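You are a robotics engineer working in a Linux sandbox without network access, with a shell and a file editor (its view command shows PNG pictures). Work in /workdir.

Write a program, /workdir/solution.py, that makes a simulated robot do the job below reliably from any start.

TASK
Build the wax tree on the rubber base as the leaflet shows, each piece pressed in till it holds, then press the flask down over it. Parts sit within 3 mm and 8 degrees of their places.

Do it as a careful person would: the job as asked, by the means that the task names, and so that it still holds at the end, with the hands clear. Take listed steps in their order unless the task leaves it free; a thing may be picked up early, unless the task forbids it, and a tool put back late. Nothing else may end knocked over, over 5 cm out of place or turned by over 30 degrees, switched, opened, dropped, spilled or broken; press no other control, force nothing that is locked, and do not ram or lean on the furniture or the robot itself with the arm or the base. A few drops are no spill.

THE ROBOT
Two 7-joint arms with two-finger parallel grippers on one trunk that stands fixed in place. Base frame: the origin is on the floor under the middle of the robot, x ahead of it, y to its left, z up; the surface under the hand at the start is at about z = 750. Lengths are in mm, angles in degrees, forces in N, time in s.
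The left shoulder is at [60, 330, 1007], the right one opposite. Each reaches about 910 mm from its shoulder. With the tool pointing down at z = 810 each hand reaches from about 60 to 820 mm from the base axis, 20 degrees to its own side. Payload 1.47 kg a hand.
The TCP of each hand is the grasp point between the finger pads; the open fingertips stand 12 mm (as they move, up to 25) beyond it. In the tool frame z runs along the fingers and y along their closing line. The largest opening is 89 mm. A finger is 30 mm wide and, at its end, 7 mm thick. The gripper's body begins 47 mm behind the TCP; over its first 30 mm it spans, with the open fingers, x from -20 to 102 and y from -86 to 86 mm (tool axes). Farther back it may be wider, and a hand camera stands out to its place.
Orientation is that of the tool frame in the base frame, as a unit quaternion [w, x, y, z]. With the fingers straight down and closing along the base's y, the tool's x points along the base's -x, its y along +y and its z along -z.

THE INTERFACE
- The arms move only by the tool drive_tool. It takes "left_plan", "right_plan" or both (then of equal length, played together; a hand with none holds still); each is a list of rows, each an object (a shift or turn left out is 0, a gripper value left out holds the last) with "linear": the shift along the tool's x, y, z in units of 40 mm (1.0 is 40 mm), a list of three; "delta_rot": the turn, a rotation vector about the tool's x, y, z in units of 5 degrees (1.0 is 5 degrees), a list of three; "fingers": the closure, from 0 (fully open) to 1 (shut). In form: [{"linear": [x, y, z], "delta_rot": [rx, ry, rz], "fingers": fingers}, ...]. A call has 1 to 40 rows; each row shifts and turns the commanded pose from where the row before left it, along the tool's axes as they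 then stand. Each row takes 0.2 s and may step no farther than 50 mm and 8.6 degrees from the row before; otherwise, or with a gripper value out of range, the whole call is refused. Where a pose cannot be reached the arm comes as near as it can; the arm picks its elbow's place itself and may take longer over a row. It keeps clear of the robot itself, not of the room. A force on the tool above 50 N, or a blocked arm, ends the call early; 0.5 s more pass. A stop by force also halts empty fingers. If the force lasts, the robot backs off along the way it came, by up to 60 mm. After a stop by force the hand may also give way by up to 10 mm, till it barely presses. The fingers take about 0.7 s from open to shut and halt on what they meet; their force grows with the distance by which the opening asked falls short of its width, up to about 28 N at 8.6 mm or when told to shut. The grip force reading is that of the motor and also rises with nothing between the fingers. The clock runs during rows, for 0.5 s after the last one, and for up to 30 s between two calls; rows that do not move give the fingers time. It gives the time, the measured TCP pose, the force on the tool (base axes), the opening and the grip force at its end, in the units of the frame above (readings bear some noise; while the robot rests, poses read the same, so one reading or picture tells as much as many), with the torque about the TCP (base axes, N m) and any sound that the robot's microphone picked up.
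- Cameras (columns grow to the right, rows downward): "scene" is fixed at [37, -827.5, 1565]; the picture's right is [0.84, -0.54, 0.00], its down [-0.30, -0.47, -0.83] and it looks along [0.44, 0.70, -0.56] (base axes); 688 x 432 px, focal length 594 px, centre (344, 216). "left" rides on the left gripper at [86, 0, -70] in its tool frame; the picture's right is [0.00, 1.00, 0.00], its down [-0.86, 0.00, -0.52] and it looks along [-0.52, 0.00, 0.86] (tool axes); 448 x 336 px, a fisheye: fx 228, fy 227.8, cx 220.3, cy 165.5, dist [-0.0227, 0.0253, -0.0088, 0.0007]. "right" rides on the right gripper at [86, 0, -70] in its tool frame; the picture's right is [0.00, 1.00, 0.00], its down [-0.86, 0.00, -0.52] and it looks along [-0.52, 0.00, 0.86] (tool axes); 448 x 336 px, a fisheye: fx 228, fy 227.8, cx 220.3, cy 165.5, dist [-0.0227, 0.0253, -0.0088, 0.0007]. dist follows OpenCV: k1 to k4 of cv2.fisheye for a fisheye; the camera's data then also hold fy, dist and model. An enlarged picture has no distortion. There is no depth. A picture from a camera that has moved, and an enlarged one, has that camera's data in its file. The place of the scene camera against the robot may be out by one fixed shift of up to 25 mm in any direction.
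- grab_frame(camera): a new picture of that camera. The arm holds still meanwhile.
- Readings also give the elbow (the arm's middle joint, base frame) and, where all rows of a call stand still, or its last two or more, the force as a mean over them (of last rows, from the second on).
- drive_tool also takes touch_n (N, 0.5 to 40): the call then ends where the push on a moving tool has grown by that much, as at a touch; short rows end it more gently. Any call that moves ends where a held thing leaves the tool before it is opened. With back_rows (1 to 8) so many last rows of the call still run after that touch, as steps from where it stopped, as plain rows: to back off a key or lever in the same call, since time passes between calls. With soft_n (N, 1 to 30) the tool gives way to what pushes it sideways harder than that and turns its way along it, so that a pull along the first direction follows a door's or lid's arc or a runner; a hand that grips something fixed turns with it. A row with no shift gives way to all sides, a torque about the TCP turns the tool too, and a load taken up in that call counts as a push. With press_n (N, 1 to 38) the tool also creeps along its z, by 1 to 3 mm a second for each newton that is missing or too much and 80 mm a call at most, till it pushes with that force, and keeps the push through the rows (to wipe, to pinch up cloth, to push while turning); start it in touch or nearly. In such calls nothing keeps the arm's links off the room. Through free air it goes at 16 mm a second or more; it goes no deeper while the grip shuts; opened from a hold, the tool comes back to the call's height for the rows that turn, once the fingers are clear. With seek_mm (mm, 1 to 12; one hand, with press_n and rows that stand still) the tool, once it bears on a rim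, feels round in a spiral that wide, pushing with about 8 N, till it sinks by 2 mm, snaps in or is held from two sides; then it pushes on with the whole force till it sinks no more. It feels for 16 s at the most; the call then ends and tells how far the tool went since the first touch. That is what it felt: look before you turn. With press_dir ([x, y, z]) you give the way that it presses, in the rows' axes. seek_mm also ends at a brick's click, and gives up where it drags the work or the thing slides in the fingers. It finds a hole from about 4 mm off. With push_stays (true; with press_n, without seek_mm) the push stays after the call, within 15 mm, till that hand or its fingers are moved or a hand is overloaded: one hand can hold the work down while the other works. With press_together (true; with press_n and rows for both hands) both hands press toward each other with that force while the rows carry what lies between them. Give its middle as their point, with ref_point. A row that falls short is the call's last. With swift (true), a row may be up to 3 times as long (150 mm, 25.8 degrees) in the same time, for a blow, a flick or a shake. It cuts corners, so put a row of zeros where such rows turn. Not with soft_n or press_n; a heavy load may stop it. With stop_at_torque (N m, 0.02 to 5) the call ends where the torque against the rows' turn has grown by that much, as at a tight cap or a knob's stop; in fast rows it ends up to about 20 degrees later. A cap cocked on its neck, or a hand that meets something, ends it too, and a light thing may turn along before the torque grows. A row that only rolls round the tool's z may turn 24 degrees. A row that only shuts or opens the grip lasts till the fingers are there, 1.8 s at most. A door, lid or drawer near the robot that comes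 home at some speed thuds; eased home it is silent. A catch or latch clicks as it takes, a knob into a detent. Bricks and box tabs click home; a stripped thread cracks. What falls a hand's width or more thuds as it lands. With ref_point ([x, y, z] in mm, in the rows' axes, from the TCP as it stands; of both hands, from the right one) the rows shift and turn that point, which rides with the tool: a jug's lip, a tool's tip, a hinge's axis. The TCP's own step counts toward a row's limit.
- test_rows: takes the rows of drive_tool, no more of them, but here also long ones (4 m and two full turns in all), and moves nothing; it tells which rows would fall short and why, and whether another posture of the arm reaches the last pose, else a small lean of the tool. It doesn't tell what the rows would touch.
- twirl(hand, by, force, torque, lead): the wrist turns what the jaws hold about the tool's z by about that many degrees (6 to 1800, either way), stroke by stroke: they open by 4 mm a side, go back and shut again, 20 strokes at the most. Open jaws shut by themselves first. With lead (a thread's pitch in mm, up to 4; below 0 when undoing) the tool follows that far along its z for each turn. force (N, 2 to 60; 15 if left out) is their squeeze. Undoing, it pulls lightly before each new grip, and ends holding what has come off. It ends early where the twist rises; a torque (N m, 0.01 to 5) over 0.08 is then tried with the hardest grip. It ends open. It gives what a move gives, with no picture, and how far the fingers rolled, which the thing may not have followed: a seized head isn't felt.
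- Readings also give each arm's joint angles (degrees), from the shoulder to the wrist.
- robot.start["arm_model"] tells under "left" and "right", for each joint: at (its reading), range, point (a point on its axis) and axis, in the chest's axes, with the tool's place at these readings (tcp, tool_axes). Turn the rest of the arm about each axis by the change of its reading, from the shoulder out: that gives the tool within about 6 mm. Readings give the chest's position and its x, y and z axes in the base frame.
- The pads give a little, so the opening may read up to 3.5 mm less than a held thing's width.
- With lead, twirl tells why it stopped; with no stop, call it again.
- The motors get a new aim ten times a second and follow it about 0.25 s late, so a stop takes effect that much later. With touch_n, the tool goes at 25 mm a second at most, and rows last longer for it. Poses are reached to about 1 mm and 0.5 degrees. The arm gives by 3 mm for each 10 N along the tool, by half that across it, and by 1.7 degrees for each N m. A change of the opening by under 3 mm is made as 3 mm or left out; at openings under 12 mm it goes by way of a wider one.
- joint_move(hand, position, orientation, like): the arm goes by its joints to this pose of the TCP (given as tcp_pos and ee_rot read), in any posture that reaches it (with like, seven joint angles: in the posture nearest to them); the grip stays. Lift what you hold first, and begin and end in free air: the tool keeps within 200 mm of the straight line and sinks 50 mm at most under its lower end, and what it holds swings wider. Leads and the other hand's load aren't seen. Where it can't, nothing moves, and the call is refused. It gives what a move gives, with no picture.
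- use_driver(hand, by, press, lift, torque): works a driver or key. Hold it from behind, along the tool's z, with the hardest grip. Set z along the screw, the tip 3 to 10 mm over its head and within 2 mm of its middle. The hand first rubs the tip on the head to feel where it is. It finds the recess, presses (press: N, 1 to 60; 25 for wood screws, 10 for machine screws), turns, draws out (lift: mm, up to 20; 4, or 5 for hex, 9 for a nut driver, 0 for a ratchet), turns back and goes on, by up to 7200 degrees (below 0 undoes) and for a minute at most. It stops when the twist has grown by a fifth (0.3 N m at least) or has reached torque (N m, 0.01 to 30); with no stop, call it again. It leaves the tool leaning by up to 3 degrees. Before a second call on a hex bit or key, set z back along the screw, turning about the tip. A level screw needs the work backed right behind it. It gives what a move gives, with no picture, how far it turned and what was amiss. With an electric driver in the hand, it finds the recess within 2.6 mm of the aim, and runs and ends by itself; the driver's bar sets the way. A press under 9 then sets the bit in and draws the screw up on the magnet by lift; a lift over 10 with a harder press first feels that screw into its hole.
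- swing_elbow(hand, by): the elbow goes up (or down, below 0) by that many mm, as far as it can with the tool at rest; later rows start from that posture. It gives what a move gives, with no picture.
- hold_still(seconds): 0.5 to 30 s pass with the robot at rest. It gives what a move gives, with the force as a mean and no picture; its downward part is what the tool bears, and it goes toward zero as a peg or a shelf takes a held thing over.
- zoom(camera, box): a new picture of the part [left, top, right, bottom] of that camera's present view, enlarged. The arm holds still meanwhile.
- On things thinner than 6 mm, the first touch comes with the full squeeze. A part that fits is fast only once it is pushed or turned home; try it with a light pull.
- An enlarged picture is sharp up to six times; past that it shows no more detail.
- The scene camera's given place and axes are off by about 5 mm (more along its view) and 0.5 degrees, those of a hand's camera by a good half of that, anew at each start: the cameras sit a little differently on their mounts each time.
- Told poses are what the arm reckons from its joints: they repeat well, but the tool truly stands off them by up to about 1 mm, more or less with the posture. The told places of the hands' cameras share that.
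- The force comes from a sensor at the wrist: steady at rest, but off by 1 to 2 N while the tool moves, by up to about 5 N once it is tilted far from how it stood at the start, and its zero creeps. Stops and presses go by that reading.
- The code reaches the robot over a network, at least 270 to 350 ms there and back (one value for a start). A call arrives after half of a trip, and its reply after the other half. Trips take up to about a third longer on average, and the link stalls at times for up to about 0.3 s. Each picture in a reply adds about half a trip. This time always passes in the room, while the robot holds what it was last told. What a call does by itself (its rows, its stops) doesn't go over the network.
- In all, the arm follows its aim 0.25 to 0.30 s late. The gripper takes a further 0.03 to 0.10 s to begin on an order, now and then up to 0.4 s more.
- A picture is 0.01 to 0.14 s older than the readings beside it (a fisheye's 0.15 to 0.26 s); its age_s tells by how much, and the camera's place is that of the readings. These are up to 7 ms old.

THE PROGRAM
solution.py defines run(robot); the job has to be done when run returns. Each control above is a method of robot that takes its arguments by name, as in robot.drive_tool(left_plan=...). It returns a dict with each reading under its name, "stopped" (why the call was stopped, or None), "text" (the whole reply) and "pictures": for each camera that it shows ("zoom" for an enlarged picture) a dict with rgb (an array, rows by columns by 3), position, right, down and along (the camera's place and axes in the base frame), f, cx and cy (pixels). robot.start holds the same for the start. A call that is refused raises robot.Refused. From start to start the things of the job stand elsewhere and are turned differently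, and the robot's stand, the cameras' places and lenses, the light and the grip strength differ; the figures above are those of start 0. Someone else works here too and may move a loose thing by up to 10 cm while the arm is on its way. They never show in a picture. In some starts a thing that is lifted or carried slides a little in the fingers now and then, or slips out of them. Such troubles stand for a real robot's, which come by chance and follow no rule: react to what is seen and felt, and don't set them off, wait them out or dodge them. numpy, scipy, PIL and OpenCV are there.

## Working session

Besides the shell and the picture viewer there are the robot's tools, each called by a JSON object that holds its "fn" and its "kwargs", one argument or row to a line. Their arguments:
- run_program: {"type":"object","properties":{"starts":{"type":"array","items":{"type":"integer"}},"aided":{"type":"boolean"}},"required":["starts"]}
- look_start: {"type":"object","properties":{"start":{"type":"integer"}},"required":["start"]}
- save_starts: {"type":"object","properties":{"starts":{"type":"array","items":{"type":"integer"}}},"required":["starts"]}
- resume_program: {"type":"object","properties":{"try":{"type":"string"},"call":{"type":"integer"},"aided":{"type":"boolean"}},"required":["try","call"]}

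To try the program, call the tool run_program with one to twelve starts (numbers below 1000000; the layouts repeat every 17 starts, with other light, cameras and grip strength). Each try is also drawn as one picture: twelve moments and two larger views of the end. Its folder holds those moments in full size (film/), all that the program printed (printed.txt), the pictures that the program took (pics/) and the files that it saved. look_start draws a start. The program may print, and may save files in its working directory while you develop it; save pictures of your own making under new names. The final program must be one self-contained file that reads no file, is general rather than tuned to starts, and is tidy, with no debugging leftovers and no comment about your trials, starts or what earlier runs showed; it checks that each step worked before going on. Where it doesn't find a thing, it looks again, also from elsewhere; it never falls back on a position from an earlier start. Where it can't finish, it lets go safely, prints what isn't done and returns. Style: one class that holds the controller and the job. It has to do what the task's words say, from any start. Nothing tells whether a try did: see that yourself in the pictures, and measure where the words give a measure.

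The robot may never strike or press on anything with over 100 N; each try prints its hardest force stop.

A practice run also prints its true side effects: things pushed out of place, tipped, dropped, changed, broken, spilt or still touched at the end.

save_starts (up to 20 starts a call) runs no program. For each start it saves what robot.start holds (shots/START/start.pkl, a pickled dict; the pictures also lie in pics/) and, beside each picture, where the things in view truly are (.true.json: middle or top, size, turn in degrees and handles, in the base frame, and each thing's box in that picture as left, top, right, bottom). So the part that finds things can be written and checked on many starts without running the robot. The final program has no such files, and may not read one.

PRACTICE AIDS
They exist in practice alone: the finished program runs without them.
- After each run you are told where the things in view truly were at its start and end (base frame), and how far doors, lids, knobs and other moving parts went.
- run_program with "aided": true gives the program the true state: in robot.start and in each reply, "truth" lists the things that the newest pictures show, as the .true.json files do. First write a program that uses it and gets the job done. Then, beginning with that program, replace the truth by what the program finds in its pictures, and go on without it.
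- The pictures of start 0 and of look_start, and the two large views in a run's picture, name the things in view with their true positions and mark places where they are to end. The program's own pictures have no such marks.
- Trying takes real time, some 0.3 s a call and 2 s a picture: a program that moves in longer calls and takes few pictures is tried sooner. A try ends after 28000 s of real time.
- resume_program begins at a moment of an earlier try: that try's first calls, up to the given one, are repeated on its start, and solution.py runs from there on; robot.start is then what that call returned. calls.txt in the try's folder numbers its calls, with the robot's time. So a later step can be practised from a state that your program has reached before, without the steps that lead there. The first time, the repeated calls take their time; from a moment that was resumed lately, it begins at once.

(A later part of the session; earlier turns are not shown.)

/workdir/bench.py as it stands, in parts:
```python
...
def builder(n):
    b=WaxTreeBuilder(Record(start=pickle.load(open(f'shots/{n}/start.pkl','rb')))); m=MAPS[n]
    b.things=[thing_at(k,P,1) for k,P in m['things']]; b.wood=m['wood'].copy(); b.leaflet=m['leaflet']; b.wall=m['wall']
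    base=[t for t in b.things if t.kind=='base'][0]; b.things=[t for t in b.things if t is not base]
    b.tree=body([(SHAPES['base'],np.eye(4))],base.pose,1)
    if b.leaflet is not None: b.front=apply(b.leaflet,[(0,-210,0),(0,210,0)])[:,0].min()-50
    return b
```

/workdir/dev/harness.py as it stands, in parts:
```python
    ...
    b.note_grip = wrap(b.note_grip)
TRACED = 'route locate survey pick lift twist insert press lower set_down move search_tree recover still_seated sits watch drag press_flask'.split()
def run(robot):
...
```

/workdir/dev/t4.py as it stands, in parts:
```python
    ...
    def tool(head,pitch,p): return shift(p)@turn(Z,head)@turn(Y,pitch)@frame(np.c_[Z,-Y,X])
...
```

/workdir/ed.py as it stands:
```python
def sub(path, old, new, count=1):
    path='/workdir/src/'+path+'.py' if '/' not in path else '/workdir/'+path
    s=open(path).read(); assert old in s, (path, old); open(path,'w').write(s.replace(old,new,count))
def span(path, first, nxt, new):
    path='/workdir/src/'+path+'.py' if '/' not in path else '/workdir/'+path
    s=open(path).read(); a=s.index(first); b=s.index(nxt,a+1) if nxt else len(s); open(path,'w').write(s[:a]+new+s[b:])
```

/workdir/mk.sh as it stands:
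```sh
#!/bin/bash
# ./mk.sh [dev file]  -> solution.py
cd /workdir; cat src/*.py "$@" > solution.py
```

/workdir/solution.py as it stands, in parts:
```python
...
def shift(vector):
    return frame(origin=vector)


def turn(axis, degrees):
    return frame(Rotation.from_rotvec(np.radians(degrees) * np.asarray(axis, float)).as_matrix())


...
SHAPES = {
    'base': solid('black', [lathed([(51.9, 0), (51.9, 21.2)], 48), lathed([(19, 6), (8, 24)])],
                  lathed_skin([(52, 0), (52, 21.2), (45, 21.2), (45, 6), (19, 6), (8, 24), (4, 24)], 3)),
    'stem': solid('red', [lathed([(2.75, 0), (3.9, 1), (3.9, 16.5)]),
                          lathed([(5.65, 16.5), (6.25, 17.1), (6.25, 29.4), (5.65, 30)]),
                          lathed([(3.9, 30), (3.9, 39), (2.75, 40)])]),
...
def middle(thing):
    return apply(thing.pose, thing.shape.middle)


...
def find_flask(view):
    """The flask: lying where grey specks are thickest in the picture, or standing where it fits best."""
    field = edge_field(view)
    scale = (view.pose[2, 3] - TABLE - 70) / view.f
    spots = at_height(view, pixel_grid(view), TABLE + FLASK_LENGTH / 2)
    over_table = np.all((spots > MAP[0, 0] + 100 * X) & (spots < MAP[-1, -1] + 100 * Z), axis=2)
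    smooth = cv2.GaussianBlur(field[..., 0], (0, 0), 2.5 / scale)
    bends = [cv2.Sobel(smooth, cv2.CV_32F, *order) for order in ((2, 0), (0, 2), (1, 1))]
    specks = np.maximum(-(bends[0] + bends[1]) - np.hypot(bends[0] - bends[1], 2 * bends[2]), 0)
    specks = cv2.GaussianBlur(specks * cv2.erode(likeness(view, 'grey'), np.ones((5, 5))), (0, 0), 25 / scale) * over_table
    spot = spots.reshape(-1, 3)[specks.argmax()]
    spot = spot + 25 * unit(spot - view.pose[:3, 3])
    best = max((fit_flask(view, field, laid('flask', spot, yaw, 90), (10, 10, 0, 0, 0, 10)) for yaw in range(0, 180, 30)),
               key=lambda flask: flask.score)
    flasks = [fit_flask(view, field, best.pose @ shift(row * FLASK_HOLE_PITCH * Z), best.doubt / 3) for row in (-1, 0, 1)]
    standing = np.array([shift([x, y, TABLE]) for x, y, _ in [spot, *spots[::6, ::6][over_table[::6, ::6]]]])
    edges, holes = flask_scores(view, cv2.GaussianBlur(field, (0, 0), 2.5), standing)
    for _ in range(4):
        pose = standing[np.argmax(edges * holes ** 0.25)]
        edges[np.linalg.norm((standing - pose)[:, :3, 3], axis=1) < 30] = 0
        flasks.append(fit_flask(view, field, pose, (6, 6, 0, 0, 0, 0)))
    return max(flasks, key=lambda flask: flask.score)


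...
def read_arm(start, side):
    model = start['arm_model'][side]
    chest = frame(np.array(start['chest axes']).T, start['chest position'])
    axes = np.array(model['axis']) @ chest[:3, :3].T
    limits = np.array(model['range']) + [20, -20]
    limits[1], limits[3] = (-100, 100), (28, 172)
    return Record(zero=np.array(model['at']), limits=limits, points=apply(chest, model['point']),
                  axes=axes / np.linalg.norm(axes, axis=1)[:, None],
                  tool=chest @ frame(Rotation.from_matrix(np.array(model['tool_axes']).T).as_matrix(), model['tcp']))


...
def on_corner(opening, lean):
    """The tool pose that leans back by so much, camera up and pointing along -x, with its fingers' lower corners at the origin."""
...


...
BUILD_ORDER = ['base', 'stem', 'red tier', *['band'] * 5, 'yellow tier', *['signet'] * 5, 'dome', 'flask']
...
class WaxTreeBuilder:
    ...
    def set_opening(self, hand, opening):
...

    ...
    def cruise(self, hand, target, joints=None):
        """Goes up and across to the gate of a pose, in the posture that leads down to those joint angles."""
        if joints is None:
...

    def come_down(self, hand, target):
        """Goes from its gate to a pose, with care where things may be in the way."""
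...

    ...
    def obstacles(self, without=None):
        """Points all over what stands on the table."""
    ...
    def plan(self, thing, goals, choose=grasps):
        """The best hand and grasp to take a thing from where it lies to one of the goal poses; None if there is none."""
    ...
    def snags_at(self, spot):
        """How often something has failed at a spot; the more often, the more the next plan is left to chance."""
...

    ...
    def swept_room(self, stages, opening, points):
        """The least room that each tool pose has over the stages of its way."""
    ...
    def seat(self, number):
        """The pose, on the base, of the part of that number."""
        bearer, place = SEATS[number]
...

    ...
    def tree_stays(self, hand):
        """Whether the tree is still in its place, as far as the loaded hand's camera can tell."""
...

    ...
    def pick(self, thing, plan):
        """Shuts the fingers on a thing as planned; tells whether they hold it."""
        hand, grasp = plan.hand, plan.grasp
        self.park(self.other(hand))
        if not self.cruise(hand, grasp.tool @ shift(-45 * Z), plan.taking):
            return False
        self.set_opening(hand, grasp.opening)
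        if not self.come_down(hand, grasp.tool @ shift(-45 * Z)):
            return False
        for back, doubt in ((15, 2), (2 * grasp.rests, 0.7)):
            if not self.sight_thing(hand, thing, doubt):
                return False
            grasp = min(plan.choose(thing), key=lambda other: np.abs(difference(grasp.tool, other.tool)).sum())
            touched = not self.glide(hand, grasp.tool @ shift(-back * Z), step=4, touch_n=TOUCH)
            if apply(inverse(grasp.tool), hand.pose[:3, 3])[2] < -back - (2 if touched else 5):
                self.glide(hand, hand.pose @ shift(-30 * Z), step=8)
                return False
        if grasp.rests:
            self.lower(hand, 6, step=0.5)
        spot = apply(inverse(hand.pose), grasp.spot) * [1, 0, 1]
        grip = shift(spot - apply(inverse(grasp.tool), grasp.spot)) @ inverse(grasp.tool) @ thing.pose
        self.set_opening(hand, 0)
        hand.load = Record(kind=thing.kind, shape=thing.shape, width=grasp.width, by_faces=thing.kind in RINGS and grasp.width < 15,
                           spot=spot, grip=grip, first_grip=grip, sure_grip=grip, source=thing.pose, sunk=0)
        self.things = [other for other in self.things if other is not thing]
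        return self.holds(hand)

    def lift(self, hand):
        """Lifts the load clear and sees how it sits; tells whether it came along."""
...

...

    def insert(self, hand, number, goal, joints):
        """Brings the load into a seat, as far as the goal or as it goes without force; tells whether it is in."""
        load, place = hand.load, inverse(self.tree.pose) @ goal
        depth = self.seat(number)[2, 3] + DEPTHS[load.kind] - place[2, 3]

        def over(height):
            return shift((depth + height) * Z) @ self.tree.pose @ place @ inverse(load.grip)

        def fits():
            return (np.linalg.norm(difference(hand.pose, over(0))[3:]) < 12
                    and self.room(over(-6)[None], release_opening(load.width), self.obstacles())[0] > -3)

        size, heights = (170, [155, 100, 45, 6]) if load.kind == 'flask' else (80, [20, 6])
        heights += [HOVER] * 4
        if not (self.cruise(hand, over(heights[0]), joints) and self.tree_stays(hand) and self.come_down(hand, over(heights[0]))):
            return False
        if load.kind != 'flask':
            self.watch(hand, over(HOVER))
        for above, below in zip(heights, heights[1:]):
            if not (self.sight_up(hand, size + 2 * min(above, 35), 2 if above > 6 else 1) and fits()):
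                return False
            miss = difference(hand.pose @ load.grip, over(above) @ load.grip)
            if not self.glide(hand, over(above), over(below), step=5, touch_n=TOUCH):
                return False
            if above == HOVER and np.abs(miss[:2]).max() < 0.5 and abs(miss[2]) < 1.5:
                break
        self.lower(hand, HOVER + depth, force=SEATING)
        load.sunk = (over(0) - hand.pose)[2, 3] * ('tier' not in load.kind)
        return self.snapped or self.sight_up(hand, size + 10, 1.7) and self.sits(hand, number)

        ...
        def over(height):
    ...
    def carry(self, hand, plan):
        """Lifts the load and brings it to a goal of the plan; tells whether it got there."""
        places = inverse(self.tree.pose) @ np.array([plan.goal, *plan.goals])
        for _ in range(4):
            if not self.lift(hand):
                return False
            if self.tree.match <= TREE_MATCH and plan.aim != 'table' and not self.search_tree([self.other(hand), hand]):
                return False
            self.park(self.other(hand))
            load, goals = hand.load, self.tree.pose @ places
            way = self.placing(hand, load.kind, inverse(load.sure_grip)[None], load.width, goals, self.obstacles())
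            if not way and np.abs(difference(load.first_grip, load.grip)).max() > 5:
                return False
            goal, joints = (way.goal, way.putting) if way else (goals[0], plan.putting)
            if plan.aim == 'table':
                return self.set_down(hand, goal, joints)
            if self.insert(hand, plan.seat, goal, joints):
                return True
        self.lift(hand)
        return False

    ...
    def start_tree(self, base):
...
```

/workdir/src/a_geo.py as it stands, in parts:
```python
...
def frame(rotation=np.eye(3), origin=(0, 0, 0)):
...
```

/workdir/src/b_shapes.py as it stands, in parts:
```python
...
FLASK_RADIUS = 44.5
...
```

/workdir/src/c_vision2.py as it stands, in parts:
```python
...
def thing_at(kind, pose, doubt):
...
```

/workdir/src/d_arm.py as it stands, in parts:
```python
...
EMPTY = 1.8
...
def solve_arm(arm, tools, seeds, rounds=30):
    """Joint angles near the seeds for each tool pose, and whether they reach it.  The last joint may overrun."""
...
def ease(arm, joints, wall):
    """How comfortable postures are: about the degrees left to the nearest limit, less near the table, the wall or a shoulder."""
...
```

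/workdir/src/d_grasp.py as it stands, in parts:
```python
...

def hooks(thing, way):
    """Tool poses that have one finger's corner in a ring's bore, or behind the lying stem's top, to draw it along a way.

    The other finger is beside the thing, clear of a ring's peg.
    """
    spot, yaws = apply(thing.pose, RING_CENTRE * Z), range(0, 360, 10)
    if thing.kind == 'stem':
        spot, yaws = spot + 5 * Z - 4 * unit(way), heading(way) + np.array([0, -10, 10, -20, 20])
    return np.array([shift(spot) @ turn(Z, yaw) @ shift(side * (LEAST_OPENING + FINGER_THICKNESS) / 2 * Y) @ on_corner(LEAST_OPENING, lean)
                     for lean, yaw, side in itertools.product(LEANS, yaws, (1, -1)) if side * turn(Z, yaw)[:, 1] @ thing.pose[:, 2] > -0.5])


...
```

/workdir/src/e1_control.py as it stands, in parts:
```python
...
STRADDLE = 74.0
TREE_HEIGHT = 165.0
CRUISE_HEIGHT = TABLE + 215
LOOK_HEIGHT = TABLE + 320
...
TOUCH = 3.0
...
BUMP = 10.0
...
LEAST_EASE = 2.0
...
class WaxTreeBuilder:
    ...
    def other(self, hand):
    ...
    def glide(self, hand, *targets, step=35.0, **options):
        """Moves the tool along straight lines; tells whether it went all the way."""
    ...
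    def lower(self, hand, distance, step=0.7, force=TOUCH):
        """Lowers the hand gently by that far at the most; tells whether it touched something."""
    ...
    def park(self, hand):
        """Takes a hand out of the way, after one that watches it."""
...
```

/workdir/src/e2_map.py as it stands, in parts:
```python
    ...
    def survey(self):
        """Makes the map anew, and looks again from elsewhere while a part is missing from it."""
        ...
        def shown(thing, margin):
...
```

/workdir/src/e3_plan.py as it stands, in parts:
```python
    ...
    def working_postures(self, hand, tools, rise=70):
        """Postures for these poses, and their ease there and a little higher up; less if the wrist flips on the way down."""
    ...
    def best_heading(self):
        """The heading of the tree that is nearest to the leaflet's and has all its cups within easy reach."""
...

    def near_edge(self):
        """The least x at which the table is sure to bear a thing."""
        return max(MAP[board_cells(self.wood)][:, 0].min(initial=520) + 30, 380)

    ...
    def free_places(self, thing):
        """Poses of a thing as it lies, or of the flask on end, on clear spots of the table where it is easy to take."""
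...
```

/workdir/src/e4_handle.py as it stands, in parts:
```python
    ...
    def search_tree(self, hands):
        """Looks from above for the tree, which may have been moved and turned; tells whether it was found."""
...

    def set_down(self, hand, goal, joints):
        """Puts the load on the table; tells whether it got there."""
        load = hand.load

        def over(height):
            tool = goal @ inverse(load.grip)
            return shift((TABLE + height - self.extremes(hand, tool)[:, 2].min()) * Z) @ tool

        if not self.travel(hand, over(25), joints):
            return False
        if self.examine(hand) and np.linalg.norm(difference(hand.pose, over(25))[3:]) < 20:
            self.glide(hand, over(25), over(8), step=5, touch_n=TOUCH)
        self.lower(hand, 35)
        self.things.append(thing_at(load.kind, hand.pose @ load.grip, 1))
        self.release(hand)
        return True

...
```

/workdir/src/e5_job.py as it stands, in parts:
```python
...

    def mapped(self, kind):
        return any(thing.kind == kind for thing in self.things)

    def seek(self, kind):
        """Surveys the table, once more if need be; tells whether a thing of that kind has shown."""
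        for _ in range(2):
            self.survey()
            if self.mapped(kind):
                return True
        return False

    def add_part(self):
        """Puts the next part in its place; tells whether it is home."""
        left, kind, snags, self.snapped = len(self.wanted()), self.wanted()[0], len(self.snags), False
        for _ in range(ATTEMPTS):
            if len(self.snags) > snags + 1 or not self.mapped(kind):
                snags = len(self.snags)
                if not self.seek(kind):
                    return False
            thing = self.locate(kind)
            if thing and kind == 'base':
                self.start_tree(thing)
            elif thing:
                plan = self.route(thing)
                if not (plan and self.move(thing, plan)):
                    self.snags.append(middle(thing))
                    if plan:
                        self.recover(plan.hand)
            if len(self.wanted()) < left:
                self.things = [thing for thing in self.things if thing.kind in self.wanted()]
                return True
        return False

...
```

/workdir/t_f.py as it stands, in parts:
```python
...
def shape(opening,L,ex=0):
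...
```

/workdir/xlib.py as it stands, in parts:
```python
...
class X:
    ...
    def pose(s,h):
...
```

View /workdir/v/m.jpg

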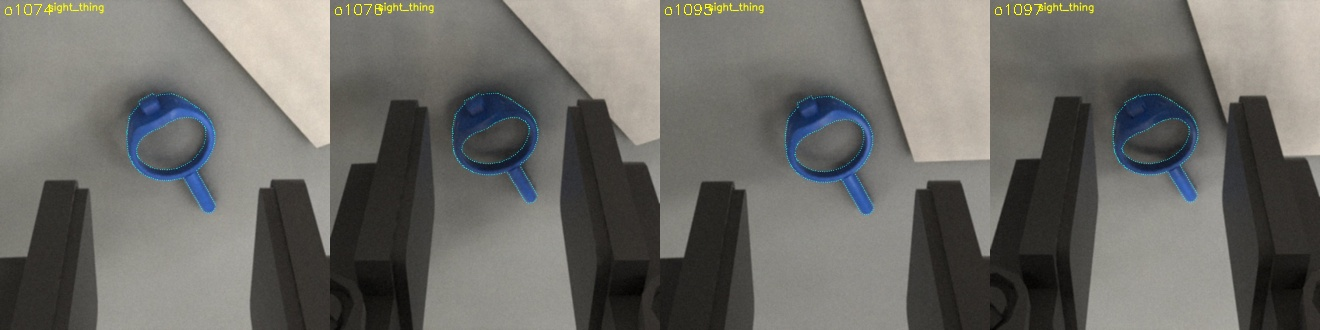

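```bash
cd /workdir && cat > /tmp/e.py <<'EOF'
from ed import *
sub('d_arm', "    limits[1], limits[3] = (-100, 100), (28, 172)\n", "    limits[1], limits[3], limits[5, 0] = (-100, 100), (28, 172), 3\n")
sub('e4_handle', "    def insert(self, hand, number, goal, joints):", "    def insert(self, hand, number, goal, joints, tree_seen):")
sub('e4_handle', "        if not (self.cruise(hand, over(heights[0]), joints) and self.tree_stays(hand) and self.come_down(hand, over(heights[0]))):",
 "        if not (self.cruise(hand, over(heights[0]), joints) and (tree_seen or self.tree_stays(hand))\n                and self.come_down(hand, over(heights[0]))):")
sub('e5_job', "        for _ in range(4):\n            if not self.lift(hand):", "        for attempt in range(4):\n            if not self.lift(hand):")
sub('e5_job', "self.insert(hand, plan.seat, goal, joints):", "self.insert(hand, plan.seat, goal, joints, tree_seen=attempt > 0):")
sub('e4_handle', '''        """Shuts the fingers on a thing as planned; tells whether they hold it."""
''', '''        """Shuts the fingers on a thing as planned; tells whether they hold it.

        A thing may lean in its seat, so after a snag there the fingers come wider apart.
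        """
''')
sub('e4_handle', "        self.set_opening(hand, grasp.opening)\n", "        self.set_opening(hand, grasp.opening + 4.5 * bool(thing.seat and self.snags_at(middle(thing)) % 2))\n")
EOF
PYTHONPATH=.:$PYTHONPATH python3 /tmp/e.py && ./mk.sh && cat bench.py && cat > t_rim.py <<'EOF'
from bench import *
import solution as S
np.set_printoptions(precision=1,suppress=True,linewidth=170)
b=builder(0)
base=[t for t in b.things if t.kind=='base'][0]
b.start_tree(base) if b.tree is None else None
b.things=[]; b.wood*=0
def add(n):
    k=BUILD_ORDER[n]; b.tree.parts.append((SHAPES[k], b.seat(n)))
for n in range(1,16):
    if n in (1,2,3,7,8,13,14):
        pts=b.obstacles(); print('parts',n)
        for lean in (0,30,45,55,64,70):
            for depth in (10,14):
              out=[]
              for fw in (0,4,8):
                tools=np.array([b.tree.pose@turn(Z,yaw)@shift((47.5,0,21.2-depth))@turn(Z,90*side)@shift(-fw*X)@on_corner(7,lean) for yaw in range(0,360,6) for side in (1,-1)])
                room=b.swept_room([tools,shift(15*Z)@tools,shift(15*Z)@tools@shift(-25*Z),shift(15*Z)@tools@shift(-60*Z)],15,pts)
                out.append('%d/%.1f'%((room>0.4).sum(),room.max()))
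              print('  lean',lean,'depth',depth,*out)
    if n<15: add(n)
EOF
python3 t_rim.py
```

```text
from dbg import *
import time
G=loadall(); globals().update(G)
MAPS=pickle.load(open('maps.pkl','rb'))
def builder(n):
    b=WaxTreeBuilder(Record(start=pickle.load(open(f'shots/{n}/start.pkl','rb')))); m=MAPS[n]
    b.things=[thing_at(k,P,1) for k,P in m['things']]; b.wood=m['wood'].copy(); b.leaflet=m['leaflet']; b.wall=m['wall']
    base=[t for t in b.things if t.kind=='base'][0]; b.things=[t for t in b.things if t is not base]
    b.tree=body([(SHAPES['base'],np.eye(4))],base.pose,1)
    if b.leaflet is not None: b.front=apply(b.leaflet,[(0,-210,0),(0,210,0)])[:,0].min()-50
    return bTraceback (most recent call last):
  File "/workdir/t_rim.py", line 5, in <module>
    base=[t for t in b.things if t.kind=='base'][0]
         ~~~~~~~~~~~~~~~~~~~~~~~~~~~~~~~~~~~~~~~^^^
IndexError: list index out of range
```

```bash
cd /workdir && sed -i '/^base=/d;/^b.start_tree/d;/^import solution/d' t_rim.py && python3 t_rim.py
```

```text
parts 1
  lean 0 depth 10 0/-2.5 0/-2.6 0/-2.6
  lean 0 depth 14 0/-2.5 0/-2.6 0/-4.1
  lean 30 depth 10 120/1.3 0/0.3 0/-0.7
  lean 30 depth 14 0/-0.4 0/-1.5 0/-2.5
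  lean 45 depth 10 120/3.0 120/2.6 120/1.4
  lean 45 depth 14 120/1.6 120/1.4 0/0.3
  lean 55 depth 10 120/2.4 120/3.0 120/2.4
  lean 55 depth 14 80/0.8 120/1.6 120/1.4
  lean 64 depth 10 41/0.6 101/1.5 102/1.6
  lean 64 depth 14 0/-1.0 0/-1.0 0/-1.0
  lean 70 depth 10 0/-7.8 0/-7.8 0/-7.8
  lean 70 depth 14 0/-11.8 0/-11.8 0/-11.8
parts 2
  lean 0 depth 10 0/-2.5 0/-2.6 0/-2.6
  lean 0 depth 14 0/-2.5 0/-2.6 0/-4.1
  lean 30 depth 10 120/1.3 0/0.3 0/-0.7
  lean 30 depth 14 0/-0.4 0/-1.5 0/-2.5
  lean 45 depth 10 120/3.0 120/2.6 120/1.4
  lean 45 depth 14 120/1.6 120/1.4 0/0.3
  lean 55 depth 10 120/2.4 120/3.0 120/2.4
  lean 55 depth 14 80/0.8 120/1.6 120/1.4
  lean 64 depth 10 41/0.6 101/1.5 102/1.6
  lean 64 depth 14 0/-1.0 0/-1.0 0/-1.0
  lean 70 depth 10 0/-7.8 0/-7.8 0/-7.8
  lean 70 depth 14 0/-11.8 0/-11.8 0/-11.8
parts 3
  lean 0 depth 10 0/-11.9 0/-10.1 0/-7.7
  lean 0 depth 14 0/-11.9 0/-10.3 0/-9.4
  lean 30 depth 10 0/-7.5 0/-10.5 0/-12.5
  lean 30 depth 14 0/-7.9 0/-10.6 0/-13.0
  lean 45 depth 10 0/-4.7 0/-6.1 0/-6.0
  lean 45 depth 14 0/-6.7 0/-8.6 0/-8.8
  lean 55 depth 10 0/-3.6 0/-5.5 0/-7.4
  lean 55 depth 14 0/-4.5 0/-6.7 0/-8.6
  lean 64 depth 10 0/-2.1 0/-3.9 0/-6.0
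  lean 64 depth 14 0/-1.0 0/-1.0 0/-1.0
  lean 70 depth 10 0/-7.8 0/-7.8 0/-7.8
  lean 70 depth 14 0/-11.8 0/-11.8 0/-11.8
parts 7
  lean 0 depth 10 0/-11.9 0/-10.3 0/-7.9
  lean 0 depth 14 0/-11.9 0/-10.6 0/-9.4
  lean 30 depth 10 0/-7.6 0/-10.5 0/-12.5
  lean 30 depth 14 0/-8.0 0/-10.7 0/-13.0
  lean 45 depth 10 0/-4.9 0/-6.2 0/-6.2
  lean 45 depth 14 0/-6.7 0/-8.7 0/-9.1
  lean 55 depth 10 0/-3.7 0/-5.7 0/-7.5
  lean 55 depth 14 0/-4.7 0/-6.7 0/-8.7
  lean 64 depth 10 0/-2.1 0/-3.9 0/-6.0
  lean 64 depth 14 0/-1.0 0/-1.0 0/-1.0
  lean 70 depth 10 0/-7.8 0/-7.8 0/-7.8
  lean 70 depth 14 0/-11.8 0/-11.8 0/-11.8
parts 8
  lean 0 depth 10 0/-11.9 0/-10.9 0/-11.9
  lean 0 depth 14 0/-11.9 0/-10.9 0/-11.9
  lean 30 depth 10 0/-10.7 0/-10.8 0/-12.5
  lean 30 depth 14 0/-12.0 0/-11.4 0/-13.1
  lean 45 depth 10 0/-9.7 0/-11.7 0/-13.1
  lean 45 depth 14 0/-10.1 0/-11.3 0/-12.5
  lean 55 depth 10 0/-6.6 0/-8.1 0/-9.1
  lean 55 depth 14 0/-4.7 0/-6.7 0/-8.7
  lean 64 depth 10 0/-2.1 0/-3.9 0/-6.0
  lean 64 depth 14 0/-1.0 0/-1.0 0/-1.0
  lean 70 depth 10 0/-7.8 0/-7.8 0/-7.8
  lean 70 depth 14 0/-11.8 0/-11.8 0/-11.8
parts 13
  lean 0 depth 10 0/-19.4 0/-18.3 0/-15.9
  lean 0 depth 14 0/-19.4 0/-18.3 0/-15.9
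  lean 30 depth 10 0/-14.0 0/-15.9 0/-17.9
  lean 30 depth 14 0/-14.1 0/-15.9 0/-17.7
  lean 45 depth 10 0/-9.7 0/-11.7 0/-13.1
  lean 45 depth 14 0/-10.1 0/-11.3 0/-12.5
  lean 55 depth 10 0/-6.6 0/-8.1 0/-9.1
  lean 55 depth 14 0/-4.7 0/-6.7 0/-8.7
  lean 64 depth 10 0/-2.1 0/-3.9 0/-6.0
  lean 64 depth 14 0/-1.0 0/-1.0 0/-1.0
  lean 70 depth 10 0/-7.8 0/-7.8 0/-7.8
  lean 70 depth 14 0/-11.8 0/-11.8 0/-11.8
parts 14
  lean 0 depth 10 0/-19.4 0/-18.8 0/-17.2
  lean 0 depth 14 0/-19.4 0/-18.8 0/-17.2
  lean 30 depth 10 0/-14.0 0/-15.9 0/-17.9
  lean 30 depth 14 0/-14.1 0/-15.9 0/-17.7
  lean 45 depth 10 0/-9.7 0/-11.7 0/-13.1
  lean 45 depth 14 0/-10.1 0/-11.3 0/-12.5
  lean 55 depth 10 0/-6.6 0/-8.1 0/-9.1
  lean 55 depth 14 0/-4.7 0/-6.7 0/-8.7
  lean 64 depth 10 0/-2.1 0/-3.9 0/-6.0
  lean 64 depth 14 0/-1.0 0/-1.0 0/-1.0
  lean 70 depth 10 0/-7.8 0/-7.8 0/-7.8
  lean 70 depth 14 0/-11.8 0/-11.8 0/-11.8
```

```bash
cd /workdir && cat > t_rim.py <<'EOF'
from bench import *
np.set_printoptions(precision=1,suppress=True,linewidth=170)
b=builder(0)
b.things=[]; b.wood*=0
def add(n):
    k=BUILD_ORDER[n]; b.tree.parts.append((SHAPES[k], b.seat(n)))
for n in range(1,16):
    if n in (1,7,14):
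        pts=b.obstacles(); print('parts',n)
        for lean in (58,62,65):
            for depth,r in ((9,47.5),(12,47.5),(12,48.5)):
              out=[]
              for fw in (0,-3,-6,-9,-12):
                tools=np.array([b.tree.pose@turn(Z,yaw)@shift((r,0,21.2-depth))@turn(Z,90*side)@shift(-fw*X)@on_corner(7,lean) for yaw in range(0,360,4) for side in (1,-1)])
                r0=b.room(tools,16,pts)
                room=b.swept_room([tools,shift(15*Z)@tools,shift(15*Z)@tools@shift(-25*Z),shift(15*Z)@tools@shift(-60*Z)],16,pts)
                out.append('%d/%.1f/%.1f'%((room>0.4).sum(),room.max(),r0.max()))
              print('  lean',lean,'depth',depth,r,*out)
    if n<15: add(n)
EOF
python3 t_rim.py
```

```text
parts 1
  lean 58 depth 9 47.5 170/2.7/2.7 168/1.8/1.8 166/1.0/1.0 0/0.2/0.2 0/-0.7/-0.7
  lean 58 depth 12 47.5 170/1.3/1.3 27/0.5/0.5 0/-0.3/-0.3 0/-1.2/-1.2 0/-2.1/-2.1
  lean 58 depth 12 48.5 93/0.7/0.7 0/-0.0/-0.0 0/-0.8/-0.8 0/-1.6/-1.6 0/-2.4/-2.4
  lean 62 depth 9 47.5 154/1.8/1.8 152/1.0/1.0 0/0.3/0.3 0/-0.5/-0.5 0/-0.3/-0.3
  lean 62 depth 12 47.5 0/0.4/0.4 0/-0.4/-0.4 0/-1.2/-1.2 0/-2.0/-2.0 0/-1.3/-1.3
  lean 62 depth 12 48.5 0/-0.1/-0.1 0/-0.8/-0.8 0/-1.6/-1.6 0/-2.4/-2.4 0/-0.2/-0.2
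  lean 65 depth 9 47.5 148/1.1/1.1 8/0.4/0.4 0/-0.3/-0.3 0/-1.1/-1.1 0/-1.3/-1.3
  lean 65 depth 12 47.5 0/-0.8/-0.8 0/-0.8/-0.8 0/-0.8/-0.8 0/-0.8/-0.8 0/-0.8/-0.8
  lean 65 depth 12 48.5 0/-0.8/-0.8 0/-0.8/-0.8 0/-0.8/-0.8 0/-0.8/-0.8 0/-0.8/-0.8
parts 7
  lean 58 depth 9 47.5 0/-2.6/-2.6 0/-1.5/-1.5 0/-0.9/-0.9 0/-0.0/-0.0 0/-0.7/-0.7
  lean 58 depth 12 47.5 0/-3.8/-3.8 0/-1.9/-1.9 0/-0.6/-0.6 0/-1.4/-1.4 0/-2.1/-2.1
  lean 58 depth 12 48.5 0/-3.3/-3.3 0/-1.6/-1.6 0/-1.2/-1.2 0/-1.6/-1.6 0/-2.4/-2.4
  lean 62 depth 9 47.5 0/-2.5/-2.5 0/-1.0/-1.0 0/-0.0/-0.0 0/-0.5/-0.5 0/-0.3/-0.3
  lean 62 depth 12 47.5 0/-2.6/-2.6 0/-1.0/-1.0 0/-1.4/-1.4 0/-2.0/-2.0 0/-1.3/-1.3
  lean 62 depth 12 48.5 0/-2.1/-2.1 0/-1.4/-1.4 0/-1.6/-1.6 0/-2.4/-2.4 0/-0.2/-0.2
  lean 65 depth 9 47.5 0/-0.3/-0.3 0/-0.3/-0.3 0/-0.4/-0.4 0/-1.2/-1.2 0/-1.3/-1.3
  lean 65 depth 12 47.5 0/-0.8/-0.8 0/-0.8/-0.8 0/-0.8/-0.8 0/-0.8/-0.8 0/-0.8/-0.8
  lean 65 depth 12 48.5 0/-0.8/-0.8 0/-0.8/-0.8 0/-0.8/-0.8 0/-0.8/-0.8 0/-0.8/-0.8
parts 14
  lean 58 depth 9 47.5 0/-5.2/-5.2 0/-3.8/-3.8 0/-2.5/-2.5 0/-0.9/-0.9 0/-0.7/-0.7
  lean 58 depth 12 47.5 0/-3.8/-3.8 0/-2.5/-2.5 0/-1.0/-1.0 0/-1.4/-1.4 0/-2.1/-2.1
  lean 58 depth 12 48.5 0/-3.3/-3.3 0/-2.0/-2.0 0/-1.3/-1.3 0/-1.6/-1.6 0/-2.4/-2.4
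  lean 62 depth 9 47.5 0/-2.9/-2.9 0/-1.6/-1.6 0/-0.2/-0.2 0/-0.5/-0.5 0/-0.3/-0.3
  lean 62 depth 12 47.5 0/-2.6/-2.6 0/-1.0/-1.0 0/-1.4/-1.4 0/-2.0/-2.0 0/-1.3/-1.3
  lean 62 depth 12 48.5 0/-2.1/-2.1 0/-1.4/-1.4 0/-1.6/-1.6 0/-2.4/-2.4 0/-0.2/-0.2
  lean 65 depth 9 47.5 0/-0.3/-0.3 0/-0.7/-0.7 0/-0.4/-0.4 0/-1.2/-1.2 0/-1.3/-1.3
  lean 65 depth 12 47.5 0/-0.8/-0.8 0/-0.8/-0.8 0/-0.8/-0.8 0/-0.8/-0.8 0/-0.8/-0.8
  lean 65 depth 12 48.5 0/-0.8/-0.8 0/-0.8/-0.8 0/-0.8/-0.8 0/-0.8/-0.8 0/-0.8/-0.8
```

```bash
cd /workdir && cat > /tmp/e.py <<'EOF'
from ed import *
sub('d_grasp', '''def hooks(thing, way):''', '''def rim_grasps(pose):
    """Tool poses that have the rim of the base at that pose between the fingers' corners, with the hand low and clear of the tree."""
    return np.array([pose @ turn(Z, yaw) @ shift((47, 0, 10)) @ turn(Z, side) @ shift(3 * X) @ on_corner(8, 62)
                     for yaw in range(0, 360, 6) for side in (90, -90)])


def hooks(thing, way):''')
sub('e3_plan', '''    def near_edge(self):''', '''    def plan_tipping(self):
        """The best hand and way to lift the base by its rim and turn it over above a clear spot; None if there is none."""
        tools, points, options = rim_grasps(self.tree.pose), self.obstacles(), []
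        room = np.minimum(self.room(tools, RIM_OPENING, points), self.room(shift(15 * Z) @ tools @ shift(-60 * Z), RIM_OPENING, points))
        tools, room = tools[room > -3], room[room > -3]
        height = max(75 + max(pose[2, 3] + 2 * shape.middle[2] for shape, pose in self.tree.parts), 145)
        spots = np.unique(self.free_places(thing_at('base', self.tree.pose, 1))[:, :3, 3], axis=0)
        for hand, spot in itertools.product(self.hands if len(tools) else [], spots + height * Z):
            joints, comfort = self.working_postures(hand, tools)
            highs = np.array([frame(tool[:3, :3], spot) for tool in tools]) @ turn(Y, 14)
            there, reached = solve_arm(hand.arm, highs, joints)
            rolls = -180 * np.sign(there[:, 6])
            comfort = np.min([comfort, *(ease(hand.arm, there + part * np.outer(rolls, np.eye(7)[6]), self.wall) for part in (0, 1)),
                              self.room(highs, RIM_OPENING, points, 30) - 15, 45 - np.abs(there - joints).max(axis=1) / 2], axis=0)
            merit = np.minimum(room, 1) + 0.3 * np.minimum(comfort, 15) + self.random.uniform(0, 2, len(tools))
            options += [Record(hand=hand, taking=joints[index], merit=merit[index],
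                               way=[tools[index], shift((height - 25) * Z) @ tools[index],
                                    *(highs[index] @ turn(Z, part * rolls[index]) for part in (0, 0.5, 1))])
                        for index in np.flatnonzero(reached & (comfort >= LEAST_EASE))]
        return max(options, key=lambda option: option.merit, default=None)

    def near_edge(self):''')
sub('e4_handle', '''    def set_down(self, hand, goal, joints):''', '''    def tip_out(self):
        """Lifts the base with the tree, tips out what has fallen into it, and puts it back."""
        plan = self.search_tree(self.hands) and self.plan_tipping()
        if not plan:
            return
        hand, (rim, *way) = plan.hand, plan.way
        over = shift(15 * Z) @ rim
        self.park(self.other(hand))
        if not self.cruise(hand, over @ shift(-60 * Z), plan.taking):
            return
        self.set_opening(hand, RIM_OPENING)
        if self.come_down(hand, over @ shift(-60 * Z)) and self.glide(hand, over, shift(2 * Z) @ rim, rim, step=3, touch_n=TOUCH):
            self.set_opening(hand, 0)
            if hand.opening > EMPTY and self.glide(hand, over, step=3):
                done = sum(1 for _ in itertools.takewhile(lambda pose: self.glide(hand, pose, step=15), way))
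                self.glide(hand, *way[:done][::-1], over, step=15, touch_n=BUMP)
                self.lower(hand, 20)
            self.set_opening(hand, RIM_OPENING)
        self.glide(hand, shift(15 * Z) @ hand.pose, shift(15 * Z) @ hand.pose @ shift(-60 * Z), step=5)
        self.search_tree(self.hands)

    def set_down(self, hand, goal, joints):''')
sub('e1_control', "TREE_HEIGHT = 165.0\n", "RIM_OPENING = 17.0\nTREE_HEIGHT = 165.0\n")
sub('e5_job', '''        """Surveys the table, once more if need be; tells whether a thing of that kind has shown."""
        for _ in range(2):
            self.survey()
''', '''        """Surveys the table till a thing of that kind shows, which may lie hidden under the tree; tells whether one has."""
        for attempt in range(5):
            if attempt > 1 and kind not in ('base', 'flask'):
                self.tip_out()
            self.survey()
''')
sub('e5_job', '''                self.start_tree(thing)
            elif thing:
''', '''                self.start_tree(thing)
            elif thing and self.in_base(thing):
                self.tip_out()
            elif thing:
''')
sub('e5_job', '''    def mapped(self, kind):''', '''    def in_base(self, thing):
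        return not thing.seat and thing.kind != 'flask' and np.linalg.norm((middle(thing) - self.tree.pose[:3, 3])[:2]) < FLASK_RADIUS

    def mapped(self, kind):''')
EOF
PYTHONPATH=.:$PYTHONPATH python3 /tmp/e.py && sed -i "s/drag press_flask'/drag press_flask tip_out plan_tipping'/" dev/harness.py && cat > t_tip.py <<'EOF'
from bench import *
np.set_printoptions(precision=1,suppress=True,linewidth=170)
for L in range(17):
    b=builder(L); b.tree.pose=b.tree.pose@turn(Z,b.best_heading()); out=[]
    for n in range(1,15):
        if n in (1,5,13):
            t=time.time(); p=b.plan_tipping()
            out.append('None' if not p else '%s m%.1f %s %s'%(p.hand.name[0],p.merit,np.int32(p.taking),np.int32(p.way[2][:3,3])))
        k=BUILD_ORDER[n]; b.tree.parts.append((SHAPES[k], b.seat(n)))
        for t in b.things:
            if t.kind==k: b.things=[x for x in b.things if x is not t]; break
    print(L,np.int32(b.tree.pose[:2,3]),' | '.join(out),flush=True)
EOF
./mk.sh && time python3 t_tip.py; cat dev/corner.py
```

```text
0 [449 167] r m6.2 [  73   47  -41  111  125   64 -134] [606 100 895] | r m3.4 [  82   39  -41  123  125   64 -141] [586 120 918] | l m5.2 [ 79  57 -44  97 -13  75 129] [566 120 955]
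1 [613 169] l m6.8 [ 83  60 -53 106 -17  51 119] [497 260 895] | l m4.4 [ 92  62 -60 119 -18  33 115] [577 260 918] | r m4.4 [  27   64    0   64   81   51 -118] [497 260 955]
2 [749 256] l m6.2 [ -23   47   41  110 -127   61  133] [ 605 -120  895] | l m4.4 [ -15   49   35  103 -137   46  131] [ 645 -180  918] | l m4.1 [ -15   49   35  103 -137   46  131] [645 -60 955]
3 [655 166] r m5.9 [  21   61   34   81 -134   38  119] [526 180 895] | l m4.2 [ -38   52   41  103   40   50 -128] [526 180 918] | l m4.6 [ -15   55   16   81   58   61 -128] [506 180 955]
4 [628  33] r m6.7 [   3   45   41  114 -125   64  136] [654 140 895] | r m4.6 [ 72  55 -34  91 -69  31 129] [654 140 918] | l m4.6 [ 76  63 -41  81 -23  67 121] [494  20 955]
5 [688 179] r m6.5 [  42   56    0   77 -106   32  129] [617 260 895] | l m5.2 [ -10   47   41  112 -131   58  133] [ 657 -100  918] | l m4.5 [ 68  54 -45 104 -42  41 125] [557 240 955]
6 [587 128] r m6.8 [  11   48   41  110 -128   60  132] [548 220 895] | r m4.9 [ 57  58   0  74 -80  56 125] [648  40 918] | l m5.3 [ -11   44   13  101   69   57 -137] [648  40 955]
7 [598 198] l m6.8 [ -33   67   41   72    8   90 -128] [487 140 895] | l m4.6 [ -16   46   10   96   63   64 -136] [ 627 -200  918] | r m4.7 [  29   60   35   83 -125   50  120] [447 180 955]
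8 [671  95] r m6.7 [ 51  61   0  68 -69  70 125] [554  60 895] | l m4.6 [  -7   45   13   98   66   59 -136] [ 654 -160  918] | l m4.9 [ 72  62 -44  87 -25  58 119] [534  60 955]
9 [594 126] l m6.5 [ -10   48   12   93   63   62 -134] [ 646 -100  895] | l m5.2 [ -11   45   14   99   68   57 -136] [ 646 -180  918] | l m4.6 [ -11   45   14   99   68   57 -136] [ 646 -180  955]
10 [717  85] l m6.9 [ 70  61 -46  93 -37  38 118] [610  60 895] | l m5.0 [ 70  59 -47  98 -46  31 122] [550 100 918] | l m4.8 [ 70  59 -47  98 -46  31 122] [590 160 955]
11 [564 230] l m6.8 [ 77  42 -44 123 -42  50 137] [495 140 895] | l m5.6 [ 57  66 -41  74 -15  80 123] [495 140 918] | l m4.8 [ 57  66 -41  74 -15  80 123] [435 180 955]
12 [623  89] r m6.1 [   7   49   41  108 -127   61  132] [657 180 895] | r m3.8 [  15   50   35  101 -136   46  130] [517 160 918] | l m4.4 [ 78  58 -44  95 -26  58 123] [497  60 955]
13 [655 221] r m6.4 [  38   56    0   76  103   34 -127] [ 653 -200  895] | l m4.0 [ 68  50 -45 110 -43  44 130] [553 300 918] | l m5.3 [ 68  50 -45 110 -43  44 130] [553 300 955]
14 [648 147] l m6.8 [ -15   50   18   91   65   53 -131] [ 640 -200  895] | l m4.6 [  -4   57    3   76   64   71 -129] [ 640 -200  918] | l m5.0 [ -14   54   16   84   60   59 -128] [560 220 955]
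15 [377  83] l m4.9 [104  40 -39 120 -20  72 143] [600  60 895] | r m4.0 [  -7   54   44  104   35   50 -126] [500 140 918] | r m4.4 [  -7   54   44  104   35   50 -126] [520 100 955]
16 [602 124] r m6.8 [   9   49   41  108 -129   59  131] [514 160 895] | l m4.4 [ 92  60 -57 113 -19  41 117] [534  40 918] | l m5.0 [ 89  60 -54 107 -17  49 118] [494 140 955]

def experiment(b):
    b.add_part()
    rings = [t for t in b.things if t.kind in ('signet', 'dome')]
    rings.sort(key=lambda t: -(t.kind == 'dome') * 1000 - np.linalg.norm(middle(t)[:2] - WORK_SPOT) + 3 * min(b.gaps(apply(t.pose, RING_CENTRE * Z), b.obstacles(without=t)), 40))
    for k, old in enumerate(rings[:4]):
        t = b.seen_again(old)
        if not t: say('RES not seen'); continue
        plan = b.plan(t, b.free_places(t), corner_grasps)
        if plan:
            ok = b.move(t, Record(**vars(plan), aim='table', seat=None, goals=b.free_places(t)))
            say('RES corner', describe(t), 'lean %.0f' % angle_between(plan.grasp.tool[:3, 2], -Z), 'off %.0f' % wrapped(heading(plan.grasp.tool[:3, 2]) - heading(t.pose[:3, 2])), plan.hand.name, ok)
            if not ok: b.recover(plan.hand)
            t = b.seen_again(min((o for o in b.things if o.kind == t.kind), key=lambda o: np.linalg.norm(middle(o) - plan.hand.pose[:3, 3])))
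            if not t: say('RES not seen'); continue
            say('RES   then', describe(t))
        plan = b.plan_drag(t)
        if plan:
            was = middle(t); off = wrapped(heading(plan.tool[:3, 2]) - heading(t.pose[:3, 2])); way = wrapped(heading(plan.way) - heading(t.pose[:3, 2]))
            ok = b.drag(t, plan); t = b.seen_again(t)
            say('RES drag', ok, 'lean %.0f off %.0f way %.0f' % (angle_between(plan.tool[:3, 2], -Z), off, way), t and describe(t), t and '%.0f/%.0f' % (np.linalg.norm(middle(t) - was), np.linalg.norm(plan.way)))
real	1m15.609s
user	1m13.004s
sys	0m0.731s
```

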